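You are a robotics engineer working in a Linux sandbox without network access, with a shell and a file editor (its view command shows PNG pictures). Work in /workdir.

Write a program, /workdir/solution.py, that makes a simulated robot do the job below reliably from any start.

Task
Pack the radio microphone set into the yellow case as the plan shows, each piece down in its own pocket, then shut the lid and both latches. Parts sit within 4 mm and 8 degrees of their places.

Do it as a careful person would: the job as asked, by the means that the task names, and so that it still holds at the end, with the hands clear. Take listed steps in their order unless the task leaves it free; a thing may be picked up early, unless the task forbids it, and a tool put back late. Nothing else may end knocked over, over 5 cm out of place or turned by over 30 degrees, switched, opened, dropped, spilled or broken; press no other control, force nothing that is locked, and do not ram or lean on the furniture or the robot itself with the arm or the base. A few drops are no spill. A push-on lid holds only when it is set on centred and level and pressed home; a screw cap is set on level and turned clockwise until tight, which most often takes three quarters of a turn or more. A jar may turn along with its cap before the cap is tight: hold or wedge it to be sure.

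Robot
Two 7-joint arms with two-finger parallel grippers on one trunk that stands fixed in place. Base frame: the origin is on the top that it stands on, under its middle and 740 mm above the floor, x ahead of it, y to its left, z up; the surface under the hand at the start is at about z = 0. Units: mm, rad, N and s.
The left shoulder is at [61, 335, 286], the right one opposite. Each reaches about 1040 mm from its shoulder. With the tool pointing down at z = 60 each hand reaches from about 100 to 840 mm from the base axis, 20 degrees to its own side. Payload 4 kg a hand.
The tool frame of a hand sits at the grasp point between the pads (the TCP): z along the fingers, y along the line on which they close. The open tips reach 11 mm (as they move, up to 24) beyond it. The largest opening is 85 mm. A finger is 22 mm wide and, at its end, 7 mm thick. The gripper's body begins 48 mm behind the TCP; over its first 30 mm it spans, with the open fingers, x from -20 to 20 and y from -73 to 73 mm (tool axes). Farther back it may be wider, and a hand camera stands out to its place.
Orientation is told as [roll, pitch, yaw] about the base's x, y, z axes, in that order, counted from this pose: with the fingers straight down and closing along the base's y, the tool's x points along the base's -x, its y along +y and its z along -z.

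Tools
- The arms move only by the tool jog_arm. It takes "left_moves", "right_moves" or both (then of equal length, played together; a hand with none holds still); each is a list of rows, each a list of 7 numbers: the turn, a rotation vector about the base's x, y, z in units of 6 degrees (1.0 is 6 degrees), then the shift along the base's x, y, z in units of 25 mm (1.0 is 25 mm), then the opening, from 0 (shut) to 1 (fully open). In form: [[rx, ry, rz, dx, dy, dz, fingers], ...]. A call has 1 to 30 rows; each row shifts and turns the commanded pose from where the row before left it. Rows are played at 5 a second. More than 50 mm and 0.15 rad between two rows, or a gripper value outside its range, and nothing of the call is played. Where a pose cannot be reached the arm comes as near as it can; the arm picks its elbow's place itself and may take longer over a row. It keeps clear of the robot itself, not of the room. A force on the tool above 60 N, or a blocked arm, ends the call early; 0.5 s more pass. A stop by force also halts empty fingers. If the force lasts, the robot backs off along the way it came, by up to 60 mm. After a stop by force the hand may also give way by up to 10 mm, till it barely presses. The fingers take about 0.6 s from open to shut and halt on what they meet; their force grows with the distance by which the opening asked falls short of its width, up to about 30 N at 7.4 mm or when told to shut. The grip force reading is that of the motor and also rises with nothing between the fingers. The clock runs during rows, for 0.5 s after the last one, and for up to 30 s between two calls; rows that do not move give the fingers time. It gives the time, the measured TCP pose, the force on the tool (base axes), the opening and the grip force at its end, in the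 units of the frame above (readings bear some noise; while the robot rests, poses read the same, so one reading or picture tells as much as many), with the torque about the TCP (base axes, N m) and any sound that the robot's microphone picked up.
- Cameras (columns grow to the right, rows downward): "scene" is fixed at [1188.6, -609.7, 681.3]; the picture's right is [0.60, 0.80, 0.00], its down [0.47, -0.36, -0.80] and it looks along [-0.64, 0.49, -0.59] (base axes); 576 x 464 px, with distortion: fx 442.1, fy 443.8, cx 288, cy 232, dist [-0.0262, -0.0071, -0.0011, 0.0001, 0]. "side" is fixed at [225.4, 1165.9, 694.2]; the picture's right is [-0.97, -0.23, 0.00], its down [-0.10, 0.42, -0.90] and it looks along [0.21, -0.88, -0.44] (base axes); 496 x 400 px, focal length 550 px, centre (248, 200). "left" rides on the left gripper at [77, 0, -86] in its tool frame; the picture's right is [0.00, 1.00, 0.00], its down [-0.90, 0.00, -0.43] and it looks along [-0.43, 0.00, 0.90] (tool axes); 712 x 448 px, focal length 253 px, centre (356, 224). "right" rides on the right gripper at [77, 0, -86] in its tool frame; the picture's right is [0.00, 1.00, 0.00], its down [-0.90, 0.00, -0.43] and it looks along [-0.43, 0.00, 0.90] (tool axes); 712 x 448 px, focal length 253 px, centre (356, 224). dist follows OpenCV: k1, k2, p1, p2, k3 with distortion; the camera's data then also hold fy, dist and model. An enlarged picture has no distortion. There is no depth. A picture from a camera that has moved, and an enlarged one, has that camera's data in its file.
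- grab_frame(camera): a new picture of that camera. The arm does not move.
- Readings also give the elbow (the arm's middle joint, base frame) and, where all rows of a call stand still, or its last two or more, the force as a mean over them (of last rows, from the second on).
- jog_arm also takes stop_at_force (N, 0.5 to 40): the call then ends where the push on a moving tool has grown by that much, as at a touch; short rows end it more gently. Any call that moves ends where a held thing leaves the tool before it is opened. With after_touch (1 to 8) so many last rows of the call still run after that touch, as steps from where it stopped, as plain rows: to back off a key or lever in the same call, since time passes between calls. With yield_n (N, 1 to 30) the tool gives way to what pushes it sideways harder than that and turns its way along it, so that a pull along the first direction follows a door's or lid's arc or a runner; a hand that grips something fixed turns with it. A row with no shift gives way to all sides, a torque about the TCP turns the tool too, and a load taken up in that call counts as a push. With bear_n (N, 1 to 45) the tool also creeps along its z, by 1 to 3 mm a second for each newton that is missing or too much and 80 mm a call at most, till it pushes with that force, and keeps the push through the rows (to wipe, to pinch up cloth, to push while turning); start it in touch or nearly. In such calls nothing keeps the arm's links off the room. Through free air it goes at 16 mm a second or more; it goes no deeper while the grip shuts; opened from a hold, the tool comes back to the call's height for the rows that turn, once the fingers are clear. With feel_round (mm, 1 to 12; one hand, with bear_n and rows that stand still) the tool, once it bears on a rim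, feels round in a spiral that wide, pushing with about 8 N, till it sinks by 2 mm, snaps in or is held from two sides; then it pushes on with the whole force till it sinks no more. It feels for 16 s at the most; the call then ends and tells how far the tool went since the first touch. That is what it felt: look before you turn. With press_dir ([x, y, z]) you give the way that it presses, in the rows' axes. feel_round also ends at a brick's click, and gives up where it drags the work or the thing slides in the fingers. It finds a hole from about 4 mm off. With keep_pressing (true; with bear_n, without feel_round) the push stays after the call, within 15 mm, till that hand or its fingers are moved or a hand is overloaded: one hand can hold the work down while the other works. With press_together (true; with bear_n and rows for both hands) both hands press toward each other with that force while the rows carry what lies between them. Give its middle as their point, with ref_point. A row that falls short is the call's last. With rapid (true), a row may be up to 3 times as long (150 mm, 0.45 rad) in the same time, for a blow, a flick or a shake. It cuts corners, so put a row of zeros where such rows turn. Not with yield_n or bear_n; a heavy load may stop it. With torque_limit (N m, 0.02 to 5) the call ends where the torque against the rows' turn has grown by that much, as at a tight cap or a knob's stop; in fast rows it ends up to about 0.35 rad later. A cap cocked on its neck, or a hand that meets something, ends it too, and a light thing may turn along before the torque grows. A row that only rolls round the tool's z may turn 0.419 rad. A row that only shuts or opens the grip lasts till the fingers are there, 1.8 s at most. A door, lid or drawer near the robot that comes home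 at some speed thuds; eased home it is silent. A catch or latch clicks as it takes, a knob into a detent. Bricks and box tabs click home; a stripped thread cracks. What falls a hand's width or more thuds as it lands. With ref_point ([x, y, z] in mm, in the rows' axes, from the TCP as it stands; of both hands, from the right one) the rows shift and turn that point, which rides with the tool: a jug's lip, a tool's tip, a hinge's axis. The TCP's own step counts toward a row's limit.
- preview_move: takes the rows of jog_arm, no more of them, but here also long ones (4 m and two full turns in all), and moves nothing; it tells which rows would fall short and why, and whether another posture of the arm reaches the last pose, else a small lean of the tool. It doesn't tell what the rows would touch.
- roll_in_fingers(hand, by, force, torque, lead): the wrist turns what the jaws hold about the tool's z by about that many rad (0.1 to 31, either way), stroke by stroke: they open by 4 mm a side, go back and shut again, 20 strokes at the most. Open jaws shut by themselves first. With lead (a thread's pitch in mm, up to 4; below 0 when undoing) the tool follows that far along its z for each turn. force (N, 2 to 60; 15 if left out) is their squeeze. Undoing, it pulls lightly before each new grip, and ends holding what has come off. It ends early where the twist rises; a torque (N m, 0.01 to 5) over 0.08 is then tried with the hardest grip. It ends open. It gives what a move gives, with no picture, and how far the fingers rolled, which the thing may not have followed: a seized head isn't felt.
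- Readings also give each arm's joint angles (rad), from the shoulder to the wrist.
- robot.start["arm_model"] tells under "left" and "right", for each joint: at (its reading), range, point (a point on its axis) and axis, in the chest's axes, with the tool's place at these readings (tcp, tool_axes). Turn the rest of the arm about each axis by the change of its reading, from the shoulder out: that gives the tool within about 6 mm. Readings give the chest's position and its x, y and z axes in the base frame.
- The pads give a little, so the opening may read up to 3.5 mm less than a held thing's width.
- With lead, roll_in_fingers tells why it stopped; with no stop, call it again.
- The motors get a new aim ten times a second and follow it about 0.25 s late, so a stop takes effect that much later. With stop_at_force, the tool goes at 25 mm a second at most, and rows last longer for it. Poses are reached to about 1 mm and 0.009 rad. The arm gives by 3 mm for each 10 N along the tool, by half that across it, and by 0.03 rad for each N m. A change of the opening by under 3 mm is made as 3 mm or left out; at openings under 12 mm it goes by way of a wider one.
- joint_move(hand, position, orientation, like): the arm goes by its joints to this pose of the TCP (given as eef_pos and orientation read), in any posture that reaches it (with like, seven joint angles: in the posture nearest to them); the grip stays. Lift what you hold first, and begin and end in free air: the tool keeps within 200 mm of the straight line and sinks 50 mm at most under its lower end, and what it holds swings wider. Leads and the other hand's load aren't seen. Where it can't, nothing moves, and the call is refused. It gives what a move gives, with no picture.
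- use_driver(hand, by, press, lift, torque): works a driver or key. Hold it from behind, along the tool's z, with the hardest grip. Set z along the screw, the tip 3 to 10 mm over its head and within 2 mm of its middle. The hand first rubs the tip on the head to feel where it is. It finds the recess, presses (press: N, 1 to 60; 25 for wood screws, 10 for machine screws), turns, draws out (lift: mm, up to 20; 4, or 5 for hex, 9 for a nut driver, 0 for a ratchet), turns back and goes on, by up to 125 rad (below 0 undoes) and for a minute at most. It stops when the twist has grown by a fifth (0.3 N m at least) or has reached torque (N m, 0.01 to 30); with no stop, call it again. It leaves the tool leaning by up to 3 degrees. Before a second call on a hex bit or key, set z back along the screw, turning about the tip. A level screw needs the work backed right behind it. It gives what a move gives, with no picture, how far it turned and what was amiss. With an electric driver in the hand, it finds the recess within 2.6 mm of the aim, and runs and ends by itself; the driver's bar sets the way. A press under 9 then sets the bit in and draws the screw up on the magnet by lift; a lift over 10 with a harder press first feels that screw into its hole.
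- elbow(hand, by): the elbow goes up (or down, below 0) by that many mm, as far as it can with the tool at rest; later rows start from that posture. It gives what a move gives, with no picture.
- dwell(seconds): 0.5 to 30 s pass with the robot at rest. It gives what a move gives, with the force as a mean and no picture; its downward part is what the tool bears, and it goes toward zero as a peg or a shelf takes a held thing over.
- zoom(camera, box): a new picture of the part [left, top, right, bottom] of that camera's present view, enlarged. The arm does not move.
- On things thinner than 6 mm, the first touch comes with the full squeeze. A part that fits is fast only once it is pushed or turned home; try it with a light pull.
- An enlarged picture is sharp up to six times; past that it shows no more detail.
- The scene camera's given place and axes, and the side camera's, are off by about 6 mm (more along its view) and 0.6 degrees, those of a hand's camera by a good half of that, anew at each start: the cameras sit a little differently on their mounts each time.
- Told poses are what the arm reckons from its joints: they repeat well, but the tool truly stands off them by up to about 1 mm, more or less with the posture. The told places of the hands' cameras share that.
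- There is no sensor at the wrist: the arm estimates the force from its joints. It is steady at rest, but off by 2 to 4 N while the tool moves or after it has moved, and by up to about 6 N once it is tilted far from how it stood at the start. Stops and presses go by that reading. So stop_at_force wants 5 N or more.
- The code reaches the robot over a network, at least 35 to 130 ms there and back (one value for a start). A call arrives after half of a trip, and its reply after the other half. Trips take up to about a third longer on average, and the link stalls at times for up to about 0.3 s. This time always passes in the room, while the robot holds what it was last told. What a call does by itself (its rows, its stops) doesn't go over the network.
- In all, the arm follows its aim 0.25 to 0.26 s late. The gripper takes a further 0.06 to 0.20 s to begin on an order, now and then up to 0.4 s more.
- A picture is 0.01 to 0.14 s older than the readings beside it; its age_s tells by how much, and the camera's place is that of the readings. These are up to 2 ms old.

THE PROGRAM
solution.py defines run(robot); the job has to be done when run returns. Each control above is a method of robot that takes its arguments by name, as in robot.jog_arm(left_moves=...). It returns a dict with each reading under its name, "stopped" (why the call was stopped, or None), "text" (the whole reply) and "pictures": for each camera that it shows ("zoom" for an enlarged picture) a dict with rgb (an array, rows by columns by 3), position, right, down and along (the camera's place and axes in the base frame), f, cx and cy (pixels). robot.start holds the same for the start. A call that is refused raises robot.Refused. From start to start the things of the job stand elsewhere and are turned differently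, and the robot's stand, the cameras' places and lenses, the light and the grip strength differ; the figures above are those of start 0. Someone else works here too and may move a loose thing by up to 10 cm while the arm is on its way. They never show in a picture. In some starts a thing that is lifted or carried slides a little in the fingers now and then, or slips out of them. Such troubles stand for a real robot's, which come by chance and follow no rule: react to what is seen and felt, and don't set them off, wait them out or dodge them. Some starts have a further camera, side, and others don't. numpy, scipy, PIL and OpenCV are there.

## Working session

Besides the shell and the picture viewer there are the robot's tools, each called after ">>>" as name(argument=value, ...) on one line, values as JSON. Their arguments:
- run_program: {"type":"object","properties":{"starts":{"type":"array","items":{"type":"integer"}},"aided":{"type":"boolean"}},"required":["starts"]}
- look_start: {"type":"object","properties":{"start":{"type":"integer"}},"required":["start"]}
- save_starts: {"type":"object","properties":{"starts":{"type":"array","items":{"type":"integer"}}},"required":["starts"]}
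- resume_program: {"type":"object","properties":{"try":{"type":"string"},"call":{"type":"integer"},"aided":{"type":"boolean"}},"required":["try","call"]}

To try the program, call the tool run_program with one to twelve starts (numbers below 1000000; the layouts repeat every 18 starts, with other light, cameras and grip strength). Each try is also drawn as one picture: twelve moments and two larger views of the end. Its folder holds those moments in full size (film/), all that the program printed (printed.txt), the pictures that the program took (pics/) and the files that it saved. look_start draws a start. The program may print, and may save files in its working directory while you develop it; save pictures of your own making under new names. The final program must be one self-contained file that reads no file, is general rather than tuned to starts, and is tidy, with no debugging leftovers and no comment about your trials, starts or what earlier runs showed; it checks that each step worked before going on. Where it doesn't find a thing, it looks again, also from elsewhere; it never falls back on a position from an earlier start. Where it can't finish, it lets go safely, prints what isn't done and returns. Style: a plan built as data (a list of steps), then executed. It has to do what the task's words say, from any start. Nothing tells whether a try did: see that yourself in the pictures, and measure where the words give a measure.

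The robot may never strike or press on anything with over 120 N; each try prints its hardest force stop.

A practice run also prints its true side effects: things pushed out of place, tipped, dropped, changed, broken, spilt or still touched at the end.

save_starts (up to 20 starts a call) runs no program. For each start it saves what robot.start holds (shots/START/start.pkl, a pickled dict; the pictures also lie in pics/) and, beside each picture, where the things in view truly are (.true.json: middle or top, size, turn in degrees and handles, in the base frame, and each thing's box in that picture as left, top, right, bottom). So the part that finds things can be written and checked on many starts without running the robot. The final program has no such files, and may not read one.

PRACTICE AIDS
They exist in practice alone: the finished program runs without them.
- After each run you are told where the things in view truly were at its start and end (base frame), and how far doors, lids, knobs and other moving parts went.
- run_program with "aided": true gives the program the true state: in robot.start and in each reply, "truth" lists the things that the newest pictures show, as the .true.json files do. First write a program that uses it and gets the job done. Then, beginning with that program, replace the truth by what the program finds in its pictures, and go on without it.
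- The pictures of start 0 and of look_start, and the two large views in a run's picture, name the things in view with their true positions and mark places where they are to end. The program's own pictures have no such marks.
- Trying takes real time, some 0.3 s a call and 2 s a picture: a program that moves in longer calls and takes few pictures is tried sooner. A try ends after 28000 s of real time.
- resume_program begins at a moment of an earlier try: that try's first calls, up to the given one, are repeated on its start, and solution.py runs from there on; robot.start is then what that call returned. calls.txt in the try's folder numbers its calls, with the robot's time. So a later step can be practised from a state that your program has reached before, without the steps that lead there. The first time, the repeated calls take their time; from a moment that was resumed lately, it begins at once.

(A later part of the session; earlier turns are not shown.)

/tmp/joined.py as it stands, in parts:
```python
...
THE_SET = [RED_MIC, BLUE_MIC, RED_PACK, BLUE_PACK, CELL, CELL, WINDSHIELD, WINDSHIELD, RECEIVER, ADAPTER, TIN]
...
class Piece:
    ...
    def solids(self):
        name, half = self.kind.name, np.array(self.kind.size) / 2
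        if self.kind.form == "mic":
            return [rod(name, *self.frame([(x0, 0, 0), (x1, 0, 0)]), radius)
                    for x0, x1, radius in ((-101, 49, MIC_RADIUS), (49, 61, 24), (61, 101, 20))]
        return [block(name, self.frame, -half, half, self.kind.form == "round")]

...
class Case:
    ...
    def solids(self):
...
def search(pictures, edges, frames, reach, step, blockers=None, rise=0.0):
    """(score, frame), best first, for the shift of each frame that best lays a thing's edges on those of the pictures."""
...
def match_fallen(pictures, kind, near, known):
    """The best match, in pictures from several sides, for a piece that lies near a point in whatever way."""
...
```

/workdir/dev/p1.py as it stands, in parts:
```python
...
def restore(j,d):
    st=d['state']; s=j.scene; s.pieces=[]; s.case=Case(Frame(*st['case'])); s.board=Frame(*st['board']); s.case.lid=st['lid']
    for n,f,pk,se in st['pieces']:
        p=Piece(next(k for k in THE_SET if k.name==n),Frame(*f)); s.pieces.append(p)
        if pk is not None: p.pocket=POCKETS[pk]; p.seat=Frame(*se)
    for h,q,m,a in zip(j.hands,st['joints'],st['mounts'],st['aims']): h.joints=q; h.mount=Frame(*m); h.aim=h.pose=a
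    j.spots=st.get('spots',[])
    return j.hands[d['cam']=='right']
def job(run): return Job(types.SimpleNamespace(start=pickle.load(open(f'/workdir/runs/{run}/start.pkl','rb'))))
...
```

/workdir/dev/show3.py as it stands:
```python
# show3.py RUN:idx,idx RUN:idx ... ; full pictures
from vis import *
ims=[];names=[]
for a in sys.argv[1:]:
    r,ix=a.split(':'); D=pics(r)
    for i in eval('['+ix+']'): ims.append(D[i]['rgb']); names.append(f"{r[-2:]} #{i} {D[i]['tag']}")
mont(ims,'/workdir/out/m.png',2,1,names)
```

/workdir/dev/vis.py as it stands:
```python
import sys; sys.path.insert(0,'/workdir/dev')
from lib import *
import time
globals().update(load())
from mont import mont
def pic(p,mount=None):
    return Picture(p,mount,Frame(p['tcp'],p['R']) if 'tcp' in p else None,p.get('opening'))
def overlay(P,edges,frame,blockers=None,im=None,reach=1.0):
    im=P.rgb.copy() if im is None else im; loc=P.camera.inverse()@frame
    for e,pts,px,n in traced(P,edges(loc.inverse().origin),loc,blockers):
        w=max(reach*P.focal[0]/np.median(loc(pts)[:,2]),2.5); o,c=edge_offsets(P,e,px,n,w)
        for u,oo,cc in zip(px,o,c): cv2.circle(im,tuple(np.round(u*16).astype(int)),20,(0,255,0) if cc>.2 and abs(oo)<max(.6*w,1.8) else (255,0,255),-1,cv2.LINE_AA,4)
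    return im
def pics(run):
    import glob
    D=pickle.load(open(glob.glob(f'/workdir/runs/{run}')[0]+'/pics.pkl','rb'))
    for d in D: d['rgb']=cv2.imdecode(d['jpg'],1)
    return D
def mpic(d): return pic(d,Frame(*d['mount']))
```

```bash
cd /workdir/dev; cat /tmp/a5[01].txt | cut -c1-110; python show3.py 021_start46:101,102,103,111,112,113
```

```text
41 26 red microphone old 0.81 new 0.82 ([2.0, 0.0, -1.0], 101, 30)
41 40 mains adapter old 0.89 new 0.89 ([2.0, 0.0, -1.0], 0, 0)
41 57 lapel tin old 0.30 new 0.3 FALSE
41 61 lapel tin old 0.72 new 0.72 ([2.0, -2.0, -3.0], 1, 0)
41 96 spare cell old 0.74 new 0.74 ([2.0, -0.0, -0.0], 0, 0)
41 111 spare cell old 0.79 new 0.78 ([2.0, -1.0, -2.0], 89, 90)
41 118 spare cell old 0.76 new 0.76 ([2.0, -0.0, -1.0], 93, 90)
41 128 spare cell old 0.71 new 0.71 ([2.0, -0.0, 0.0], 90, 90)
41 135 spare cell old 0.72 new 0.72 ([2.0, -1.0, -1.0], 89, 90)
41 142 spare cell old 0.75 new 0.75 ([1.0, -0.0, -2.0], 90, 90)
41 168 red belt pack old 0.58 new 0.33 ([15.0, 12.0, -15.0], 100, 0)
41 175 red belt pack old 0.81 new 0.81 ([2.0, 0.0, -1.0], 90, 90)
41 182 red belt pack old 0.89 new 0.89 FALSE
41 189 red belt pack old 0.86 new 0.86 ([1.0, 1.0, -0.0], 90, 90)
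41 203 red microphone old 0.87 new 0.87 ([1.0, 1.0, -1.0], 4, 2)
41 213 windshield old 0.00 new 0.06 FALSE
41 216 windshield old 0.84 new 0.84 ([1.0, 0.0, -1.0], 92, 93)
41 222 windshield old 0.87 new 0.87 ([1.0, 0.0, -1.0], 92, 93)
41 228 windshield old 0.89 new 0.88 ([2.0, 0.0, 0.0], 0, 0)
41 238 blue belt pack old 0.82 new 0.71 ([2.0, -0.0, -2.0], 137, 44)
46 32 red microphone old 0.77 new 0.77 ([1.0, 0.0, 0.0], 3, 60)
46 43 windshield old 0.89 new 0.89 ([-0.0, -0.0, -0.0], 0, 0)
46 49 windshield old 0.89 new 0.89 ([1.0, 1.0, 1.0], 47, 48)
46 55 windshield old 0.88 new 0.88 ([0.0, 1.0, 1.0], 1, 0)
46 65 windshield old 0.77 new 0.68 ([-1.0, -0.0, -2.0], 86, 94)
46 71 windshield old 0.88 new 0.88 ([1.0, -0.0, 1.0], 0, 0)
46 88 windshield old 0.89 new 0.89 ([1.0, 1.0, 1.0], 0, 0)
46 94 mains adapter old 0.43 new 0.45 ([8.0, 9.0, 11.0], 35, 0)
46 101 mains adapter old 0.00 new 0.47 ([10.0, 7.0, 13.0], 89, 0)
46 111 mains adapter old 0.00 new 0.51 ([-92.0, -26.0, -13.0], 94, 0)
46 116 mains adapter old 0.51 new 0.5 ([4.0, 3.0, 12.0], 142, 0)
36 81 lapel tin old 0.23 new 0.24 FALSE
36 84 lapel tin old 0.77 new 0.77 ([-2.0, 0.0, -1.0], 1, 0)
36 97 lapel tin old 0.66 new 0.66 ([-0.0, 1.0, -0.0], 40, 39)
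39 33 blue microphone old 0.90 new 0.9 ([-1.0, 1.0, -1.0], 3, 2)
39 48 windshield old 0.00 new 0.18 FALSE
39 51 windshield old 0.87 new 0.87 ([1.0, 1.0, -1.0], 92, 92)
39 57 windshield old 0.00 new 0.89 ([0.0, -0.0, 0.0], 0, 0)
39 60 windshield old 0.02 new 0.02 FALSE
39 63 windshield old 0.09 new 0.09 FALSE
39 68 windshield old 0.00 new 0.87 ([0.0, 0.0, 1.0], 0, 0)
39 71 windshield old 0.10 new 0.11 FALSE
39 74 windshield old 0.04 new 0.04 FALSE
39 78 windshield old 0.87 new 0.87 ([0.0, -0.0, 1.0], 1, 0)
52 40 windshield old 0.86 new 0.86 ([0.0, -0.0, -1.0], 93, 92)
```

View /workdir/out/m.png

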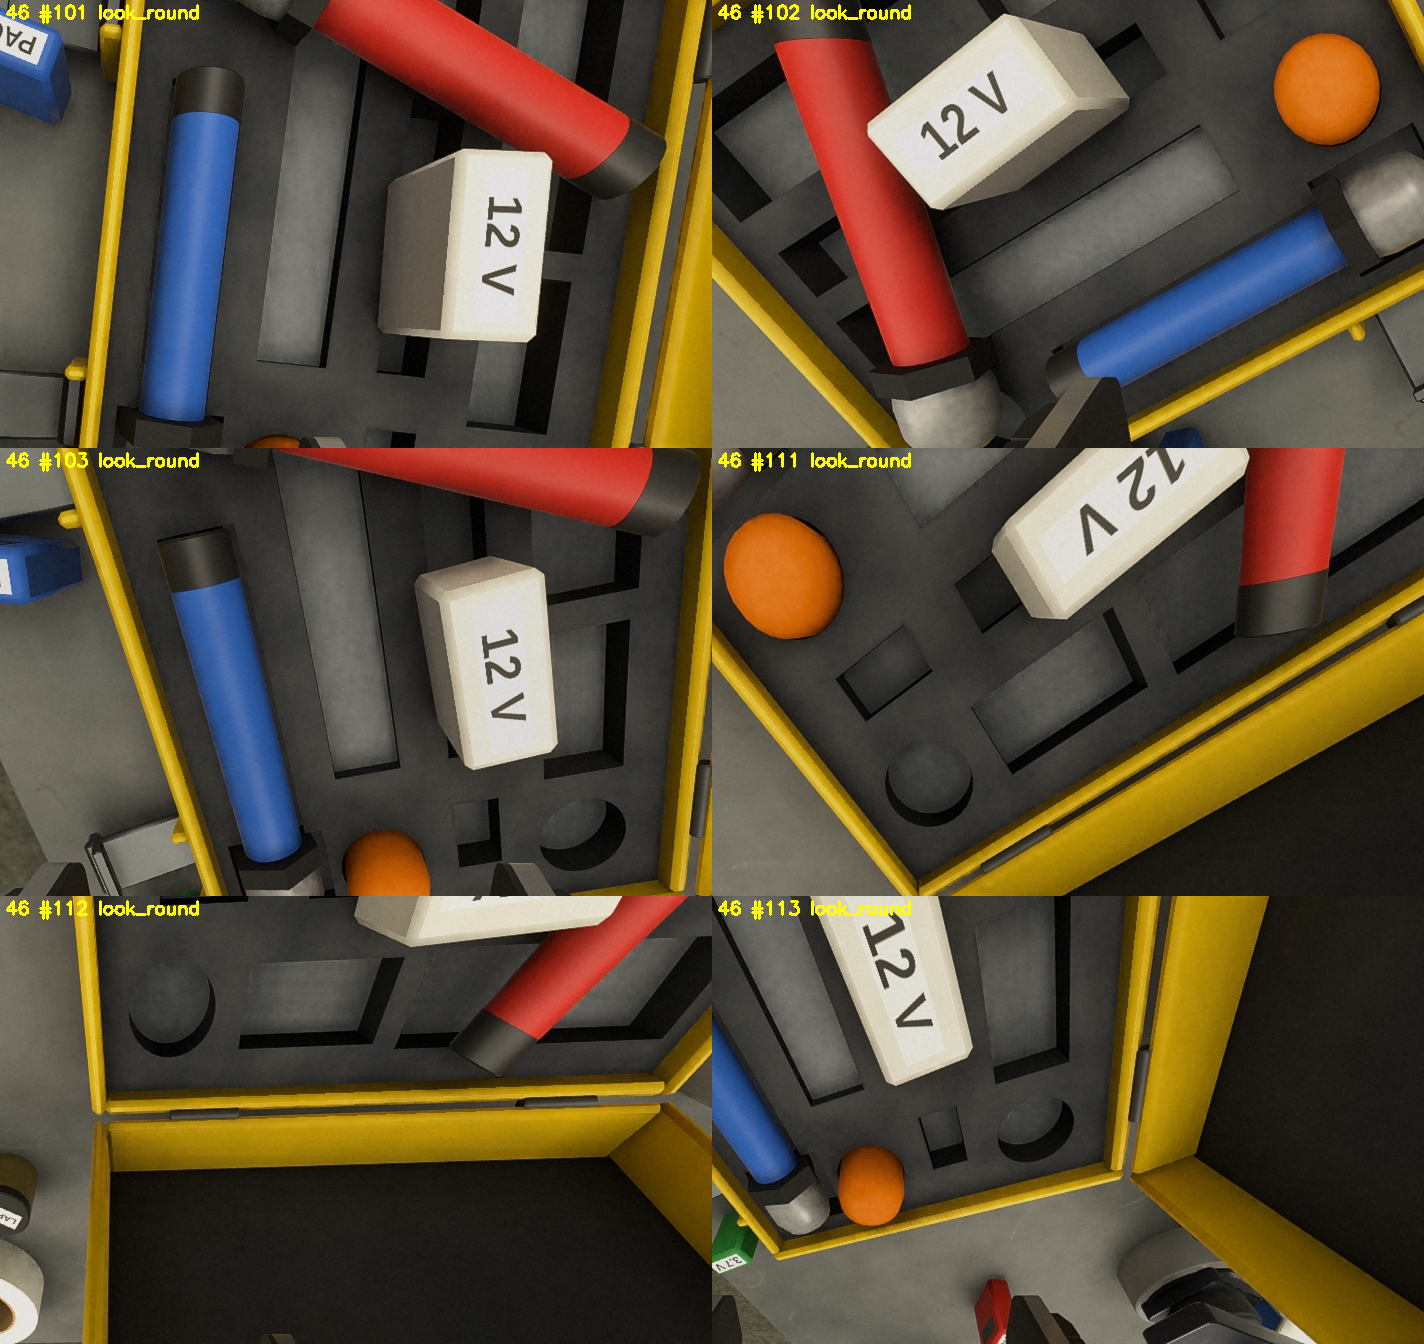

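```bash
cd /workdir/dev; cat > a6.py <<'E'
from p1 import *
import re,glob
for run,want in (('021_start41',(168,)),('021_start46',(94,101,111,116))):
    L=[l for l in open('/workdir/runs/'+run+'/log.txt') if 'match_fallen' in l]
    D=pics(run); j=job(run)
    for l in L:
        m=re.search(r'FALLEN #(\[.*?\]) (.*?) near \[(.*?)\] (\S+) .*?(err.*tilt \d+)?( cpu.*)?$',l.strip()); ix=eval(m[1]); kind=next(k for k in THE_SET if k.name==m[2]); near=np.array(m[3].split(),float)
        if ix[0] not in want: continue
        T=[t for i in ix for t in D[i]['truth'] if globals().get(NAMES.get(t['name'],'')) is kind]
        t=min(T,key=lambda t:np.linalg.norm(near-t['centre'])); restore(j,D[ix[-1]]); print(ix,near-t['centre'],t['centre'])
        for _ in range(2):
            f=match_fallen([mpic(D[i]) for i in ix],kind,near,j.scene.solids()); near=f.frame.origin
            print('  ',round(f.score,2),round(f.shown,2),np.round(f.frame.origin-t['centre']).tolist(),round(np.degrees(np.arccos(np.clip(f.frame.axes[2,2],-1,1)))),t['tilt'],flush=True)
E
python a6.py; grep -n "tin" ../runs/022_start36/log.txt | cut -c1-200 | sed -n 1,60p
```

```text
[168, 169] [-25.  -4. -48.] [434.0, -245.0, 123.0]
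   0.33 0.87 [15.0, 12.0, -15.0] 100 0
   0.88 1.0 [2.0, 0.0, -1.0] 0 0
[94, 95, 96] [46. 34. -1.] [375.0, -110.0, 76.0]
   0.45 0.98 [8.0, 9.0, 11.0] 35 0
   0.45 1.0 [0.0, 4.0, 11.0] 132 0
[101, 102, 103] [38. 40. -1.] [375.0, -110.0, 76.0]
   0.47 0.97 [10.0, 7.0, 13.0] 89 0
   0.53 0.67 [-5.0, 4.0, -9.0] 90 0
[111, 112, 113] [-68.   0.  -1.] [375.0, -110.0, 76.0]
   0.51 0.7 [-92.0, -26.0, -13.0] 94 0
   0.51 0.51 [-120.0, -50.0, -17.0] 83 0
[116, 117, 118] [-3. 14. -1.] [375.0, -110.0, 76.0]
   0.5 0.92 [4.0, 3.0, 12.0] 142 0
   0.49 0.87 [-1.0, 6.0, 13.0] 131 0
25:[66 130s] match   #15 lapel tin 0.20 [1017.  165.   26.] err [856.3 312.6   0. ] 44.7 tilt 0 
36:[80 160s] match   #22 lapel tin 0.21 [ -89. -113.   26.] err [-249.9   35.2    0. ] -9.0 tilt 0 
43:[90 181s] match   #26 lapel tin 0.79 [ 162. -150.   26.] err [ 1.  -1.8 -0. ] -0.0 tilt 0 
181:[425 654s] restage stage False lapel tin cpu 14.3
184:[425 654s] restage stage False lapel tin cpu 15.4
185:[430 692s] choose lapel tin left [ 160. -151.  128.] [   0.  -12. -327.] w42 twist 0.0 tcost -4 legs 5 cpu 2.4
189:[446 721s] choose lapel tin left [ 160. -151.  128.] [   0.  -12. -327.] w42 twist 0.0 tcost -4 legs 5 cpu 2.6
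190:[451 742s] track   #71 lapel tin 2.3 0.73 shown 1.00 err [ 0.1  0.3 -0. ] 0.1 tilt 0 
193:[464 764s] see_held   #72 lapel tin 0.83 shown 0.78 moved [-1.7 -0.6  1.3] [0.  0.4 0. ] err [ 0.1  1.2 -1.4] -0.4 tilt 0 sq 29.9 
196:[471 777s] restage stage True lapel tin cpu 5.8
201:[490 807s] match   #74 lapel tin 0.70 [218. 163.  26.] err [0.5 0.6 0. ] -179.3 tilt 0 
203:[491 807s] choose lapel tin left [221. 161. 128.] [  -0.   12. -397.] w42 twist 0.0 tcost 0 legs 1 cpu 2.0
204:[494 818s] track   #75 lapel tin 1.2 0.61 shown 1.00 err [-0.6  1.   0. ] -0.1 tilt 0 
207:[508 846s] see_held   #76 lapel tin 0.70 shown 0.78 moved [ 0.1 -0.4  0.3] [-0.1  0.3  0. ] err [-0.1  0.6 -1.3] -0.5 tilt 0 sq 29.6 
210:[514 852s] see_held   #77 lapel tin 0.72 shown 0.78 moved [ 0.2 -0.5  0.2] [-0.1  0.3  0. ] err [-0.7  1.4 -1.1] -0.5 tilt 0 sq 30.1 
213:[518 855s] see_held   #78 lapel tin 0.71 shown 0.78 moved [ 0.1 -0.8  0.3] [-0.1  0.2  0. ] err [-0.6  1.  -1.3] -0.4 tilt 1 sq 29.7 
217:[524 871s] sits   #79 False lapel tin 0.75 shown 0.73 [ 1.2  1.7 -3.8] seat-err [1.8 0.3 0. ] -0.5 tilt 0 
218:[524 871s] insert SETBACK the lapel tin does not sit in the tin pocket
224:[551 930s] match_fallen   FALLEN #[81, 82, 83] lapel tin near [ -84. -137.   18.] 0.23 shown 1.00 [ -67. -109.   47.] up [0.94 0.11 0.31] err [-332.8  -56.    -4.7] 119.7 tilt 0 cpu 12.4
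229:[563 960s] match_fallen   FALLEN #[84, 85, 86] lapel tin near [255. -34.  67.] 0.77 shown 0.67 [264. -53.  51.] up [ 0.02 -0.01  1.  ] err [-1.6  0.4 -1.3] -177.8 tilt 0 cpu 11.3
230:[563 960s] inspect   FALLEN -> lapel tin turns 3 pocket None lean 1 err [-1.6  0.4 -1.3] 2.2 tilt 0 cpu 12.1
231:[564 960s] choose lapel tin right [264. -52. 150.] [  1.   0. 170.] w42.0 twist 0.0 tcost -4 legs 1 cpu 15.4
232:[567 990s] track   #87 lapel tin 0.9 0.74 shown 0.75 err [-0.9 -0.  -1.3] 1.0 tilt 0 
235:[579 1004s] see_held   #88 lapel tin 0.78 shown 0.71 moved [-1.7 -0.4  0.6] [0.4 0.3 0. ] err [-0.4  0.7 -2. ] 0.3 tilt 1 sq 29.7 
238:[587 1017s] restage stage True lapel tin cpu 15.7
240:[597 1037s] match   #90 lapel tin 0.61 [219. 164.  26.] err [-0.3  1.2  0. ] -0.5 tilt 0 
242:[598 1037s] choose lapel tin left [220. 162. 128.] [  -0.  -12. -236.] w42 twist 0.0 tcost 0 legs 1 cpu 1.5
243:[601 1044s] track   #91 lapel tin 0.7 0.80 shown 1.00 err [ 0.2  0.8 -0. ] -0.5 tilt 0 
246:[613 1059s] see_held   #92 lapel tin 0.79 shown 0.77 moved [-1.7 -0.6  1.7] [-0.1  0.8  0. ] err [ 0.6  1.5 -0.9] -0.3 tilt 0 sq 30.4 
249:[619 1065s] see_held   #93 lapel tin 0.77 shown 0.77 moved [-0.8 -0.5  1.3] [-0.1  1.1  0. ] err [ 0.7  0.8 -0.5] -0.3 tilt 1 sq 30.0 
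252:[623 1069s] see_held   #94 lapel tin 0.56 shown 0.77 moved [-0.4 -0.5  0.1] [-0.1 -0.2 -0. ] err [ 1.8 -0.9  0.5] -0.2 tilt 7 sq 29.3 
256:[629 1082s] sits   #95 False lapel tin 0.31 shown 0.73 [ 0.4 -0.6  0.6] seat-err [-4.2  4.5 -7. ] -0.1 tilt 39 
257:[629 1082s] insert SETBACK the lapel tin does not sit in the tin pocket
263:[653 1124s] match_fallen   FALLEN #[97, 98, 99] lapel tin near [266. -38.  67.] 0.66 shown 0.74 [271. -55.  59.] up [-0.64 -0.07  0.77] err [-0.5  1.2 -0.1] 170.6 tilt 39 cpu 10.4
264:[653 1124s] inspect   FALLEN -> lapel tin turns 3 pocket None lean 40 err [-0.5  1.2 -0.1] -1.7 tilt 39 cpu 10.9
265:[654 1124s] choose lapel tin left [274. -60. 166.] [   0.   12. -414.] w42.0 twist 0.0 tcost -4 legs 4 cpu 3.6
266:[658 1147s] track   #100 lapel tin 0.4 0.79 shown 0.98 err [-0.6  0.8 -0.1] -1.1 tilt 39 
269:[671 1167s] see_held   #101 lapel tin 0.79 shown 0.77 moved [-1.4 -0.2  0.5] [-0.   0.5  0. ] err [ 0.8  1.2 -1.3] -0.8 tilt 0 sq 30.2 
272:[678 1179s] restage stage True lapel tin cpu 4.0
274:[683 1184s] match   #103 lapel tin 0.68 [218. 162.  26.] err [0.5 0.3 0. ] -179.6 tilt 0 
276:[688 1196s] choose lapel tin right [218. 162. 126.] [  0.  -0. 263.] w42 twist 0.0 tcost 0 legs 5 cpu 1.9
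277:[692 1205s] track   #104 lapel tin GONE 0.07 shown 1.00 err [ 2.5 85.3  0. ] 0.4 tilt 0 
278:[692 1205s] review SETBACK not where it was: lapel tin
281:[706 1233s] match   #106 lapel tin 0.65 [214.  79.  26.] err [-0.9  1.6  0. ] 179.7 tilt 0 
283:[707 1233s] choose lapel tin left [214.  79. 126.] [   0.   -0. -337.] w42 twist 0.0 tcost 0 legs 1 cpu 2.0
284:[710 1239s] track   #107 lapel tin 1.5 0.75 shown 1.00 err [-0.7  0.2  0. ] -0.7 tilt 0 
287:[723 1263s] see_held   #108 lapel tin 0.76 shown 0.76 moved [-0.4 -0.5  2.4] [ 0.1  1.  -0. ] err [-0.9  0.6 -2.4] -0.1 tilt 0 sq 29.6 
290:[729 1269s] see_held   #109 lapel tin 0.76 shown 0.75 moved [-0.2 -0.9  2.3] [0.1 0.7 0. ] err [-1.2  0.1 -2.5] -1.0 tilt 1 sq 29.6 
293:[733 1272s] see_held   #110 lapel tin 0.76 shown 0.74 moved [ 0.1 -0.7  2.1] [0.1 0.6 0. ] err [-1.1  0.8 -2.3] -0.3 tilt 1 sq 29.7 
297:[739 1281s] sits   #111 True lapel tin 0.77 shown 0.72 [-0.2 -0.  -3.2] seat-err [-2.   0.9  0. ] -0.5 tilt 0 
310:[743 1284s] sits   #112 True lapel tin 0.85 shown 0.70 [-0.2 -0.4 -3. ] seat-err [-2.   1.7  0. ] -0.5 tilt 0 
```

```bash
cd /workdir/dev; sed -n '203,218p;242,257p' ../runs/022_start36/log.txt | cut -c1-200; awk '$1>=613 && $1<=629' ../runs/022_start36/moves.txt | cut -c1-220; python show3.py 022_start36:92,93,94,95
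```

```text
[491 807s] choose lapel tin left [221. 161. 128.] [  -0.   12. -397.] w42 twist 0.0 tcost 0 legs 1 cpu 2.0
[494 818s] track   #75 lapel tin 1.2 0.61 shown 1.00 err [-0.6  1.   0. ] -0.1 tilt 0 
[498 824s] feel   short 1.1 [ 0.3 -0.6 -0.9] F [ 0.2 -1.4  2. ] 
[500 826s] fingers   0 -> 42.1 30.2 
[508 846s] see_held   #76 lapel tin 0.70 shown 0.78 moved [ 0.1 -0.4  0.3] [-0.1  0.3  0. ] err [-0.1  0.6 -1.3] -0.5 tilt 0 sq 29.6 
[508 846s] see_case   #76 True 0.85/115 case [ 400.5 -104.3] 126.47 err [ 0.5 -1.3] -0.5 
[513 852s] feel   short 0.9 [-0.4  0.   0.7] F [ 0.  -2.1  2.2] 
[514 852s] see_held   #77 lapel tin 0.72 shown 0.78 moved [ 0.2 -0.5  0.2] [-0.1  0.3  0. ] err [-0.7  1.4 -1.1] -0.5 tilt 0 sq 30.1 
[514 852s] see_case   #77 True 0.91/65 case [ 400.5 -104.3] 126.51 err [ 0.5 -1.3] -0.5 
[517 855s] feel   short 21.5 [ 0.1 -0.1 21.5] F [-0.3 -1.   2. ] 
[518 855s] see_held   #78 lapel tin 0.71 shown 0.78 moved [ 0.1 -0.8  0.3] [-0.1  0.2  0. ] err [-0.6  1.  -1.3] -0.4 tilt 1 sq 29.7 
[519 866s]   STOP jog_arm stopped in row 5 (left hand): it sank and bears again, or is held from two sides; the commanded pose is now the measured one
[519 866s] bear   BEAR [265.5 -53.7  78. ] F [-0.8 -1.5  0.8] : [-3.3, 1.9, -21.3] che 
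[524 871s] see_case   #79 True 0.85/97 case [ 400.4 -104.2] 126.51 err [ 0.4 -1.2] -0.5 
[524 871s] sits   #79 False lapel tin 0.75 shown 0.73 [ 1.2  1.7 -3.8] seat-err [1.8 0.3 0. ] -0.5 tilt 0 
[524 871s] insert SETBACK the lapel tin does not sit in the tin pocket
[598 1037s] choose lapel tin left [220. 162. 128.] [  -0.  -12. -236.] w42 twist 0.0 tcost 0 legs 1 cpu 1.5
[601 1044s] track   #91 lapel tin 0.7 0.80 shown 1.00 err [ 0.2  0.8 -0. ] -0.5 tilt 0 
[605 1050s] feel   short 1.2 [ 1.1 -0.4  0.2] F [-1.1 -0.8  3.2] 
[607 1053s] fingers   0 -> 42.1 29.7 
[613 1059s] see_held   #92 lapel tin 0.79 shown 0.77 moved [-1.7 -0.6  1.7] [-0.1  0.8  0. ] err [ 0.6  1.5 -0.9] -0.3 tilt 0 sq 30.4 
[613 1059s] see_case   #92 True 0.69/54 case [ 400.1 -102.4] 126.77 err [0.1 0.6] -0.2 
[618 1065s] feel   short 0.3 [0.1 0.1 0.3] F [-0.3 -1.2  1.8] 
[619 1065s] see_held   #93 lapel tin 0.77 shown 0.77 moved [-0.8 -0.5  1.3] [-0.1  1.1  0. ] err [ 0.7  0.8 -0.5] -0.3 tilt 1 sq 30.0 
[619 1065s] see_case   #93 True 0.97/29 case [ 399.9 -102.4] 126.60 err [-0.1  0.6] -0.4 
[622 1069s] feel   short 21.1 [ 0.2 -0.2 21.1] F [-1.7 -1.7  0.3] 
[623 1069s] see_held   #94 lapel tin 0.56 shown 0.77 moved [-0.4 -0.5  0.1] [-0.1 -0.2 -0. ] err [ 1.8 -0.9  0.5] -0.2 tilt 7 sq 29.3 
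[624 1078s]   STOP jog_arm stopped in row 5 (left hand): it sank and bears again, or is held from two sides; the commanded pose is now the measured one
[624 1078s] bear   BEAR [277.5 -64.9  84.7] F [-2.6 -1.1  3.5] : [7.5, -8.8, -13.2] che 
[629 1082s] see_case   #95 True 0.76/38 case [ 399.8 -102. ] 126.94 err [-0.2  1. ] -0.1 
[629 1082s] sits   #95 False lapel tin 0.31 shown 0.73 [ 0.4 -0.6  0.6] seat-err [-4.2  4.5 -7. ] -0.1 tilt 39 
[629 1082s] insert SETBACK the lapel tin does not sit in the tin pocket
615 1060.3 jog_arm left 1 pos [269.6 -56.1 157.5] err [-0.5 -0.1 -0.2] open 42.1 F [-0.8, -1.2, -0.9] {} None ['insert']
617 1064.3 jog_arm left 11 pos [269.8 -55.8 105.6] err [-0.2  0.1 -0.4] open 42.1 F [-0.3, -1.2, 1.7] {'stop_at_force': 8.0} None ['feel']
620 1066.4 jog_arm left 1 pos [269.2 -54.7 106.1] err [-0.4  0.2  0.4] open 42.1 F [-0.3, -1.7, 1.3] {} None ['insert']
622 1068.8 jog_arm left 6 pos [269.5 -55.1 100. ] err [-0.3 -0.1 21.2] open 42.1 F [-1.7, -1.7, 0.3] {'stop_at_force': 8.0} stopped in row 4 (left hand): the force on the tool changed by as much as was asked; the command
624 1077.8 jog_arm left 5 pos [277.5 -64.9  84.7] err [  8.   -9.8 -15.3] open 42.1 F [-2.6, -1.1, 3.5] {'bear_n': 10.0, 'press_dir': [0, 0, -1], 'feel_round': 4.5} stopped in row 5 (left hand): it sank and bears again, 
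625 1078.8 jog_arm left 1 pos [277.5 -64.9  84.6] err [ 0.   0.  -0.1] open 50.4 F [-2.9, -0.8, 2.7] {} None ['fingers']
627 1081.4 jog_arm left 5 pos [277.7 -64.6 160.3] err [0.2 0.3 0.6] open 50.8 F [-2.2, -2.1, 0.3] {} None ['insert']
```

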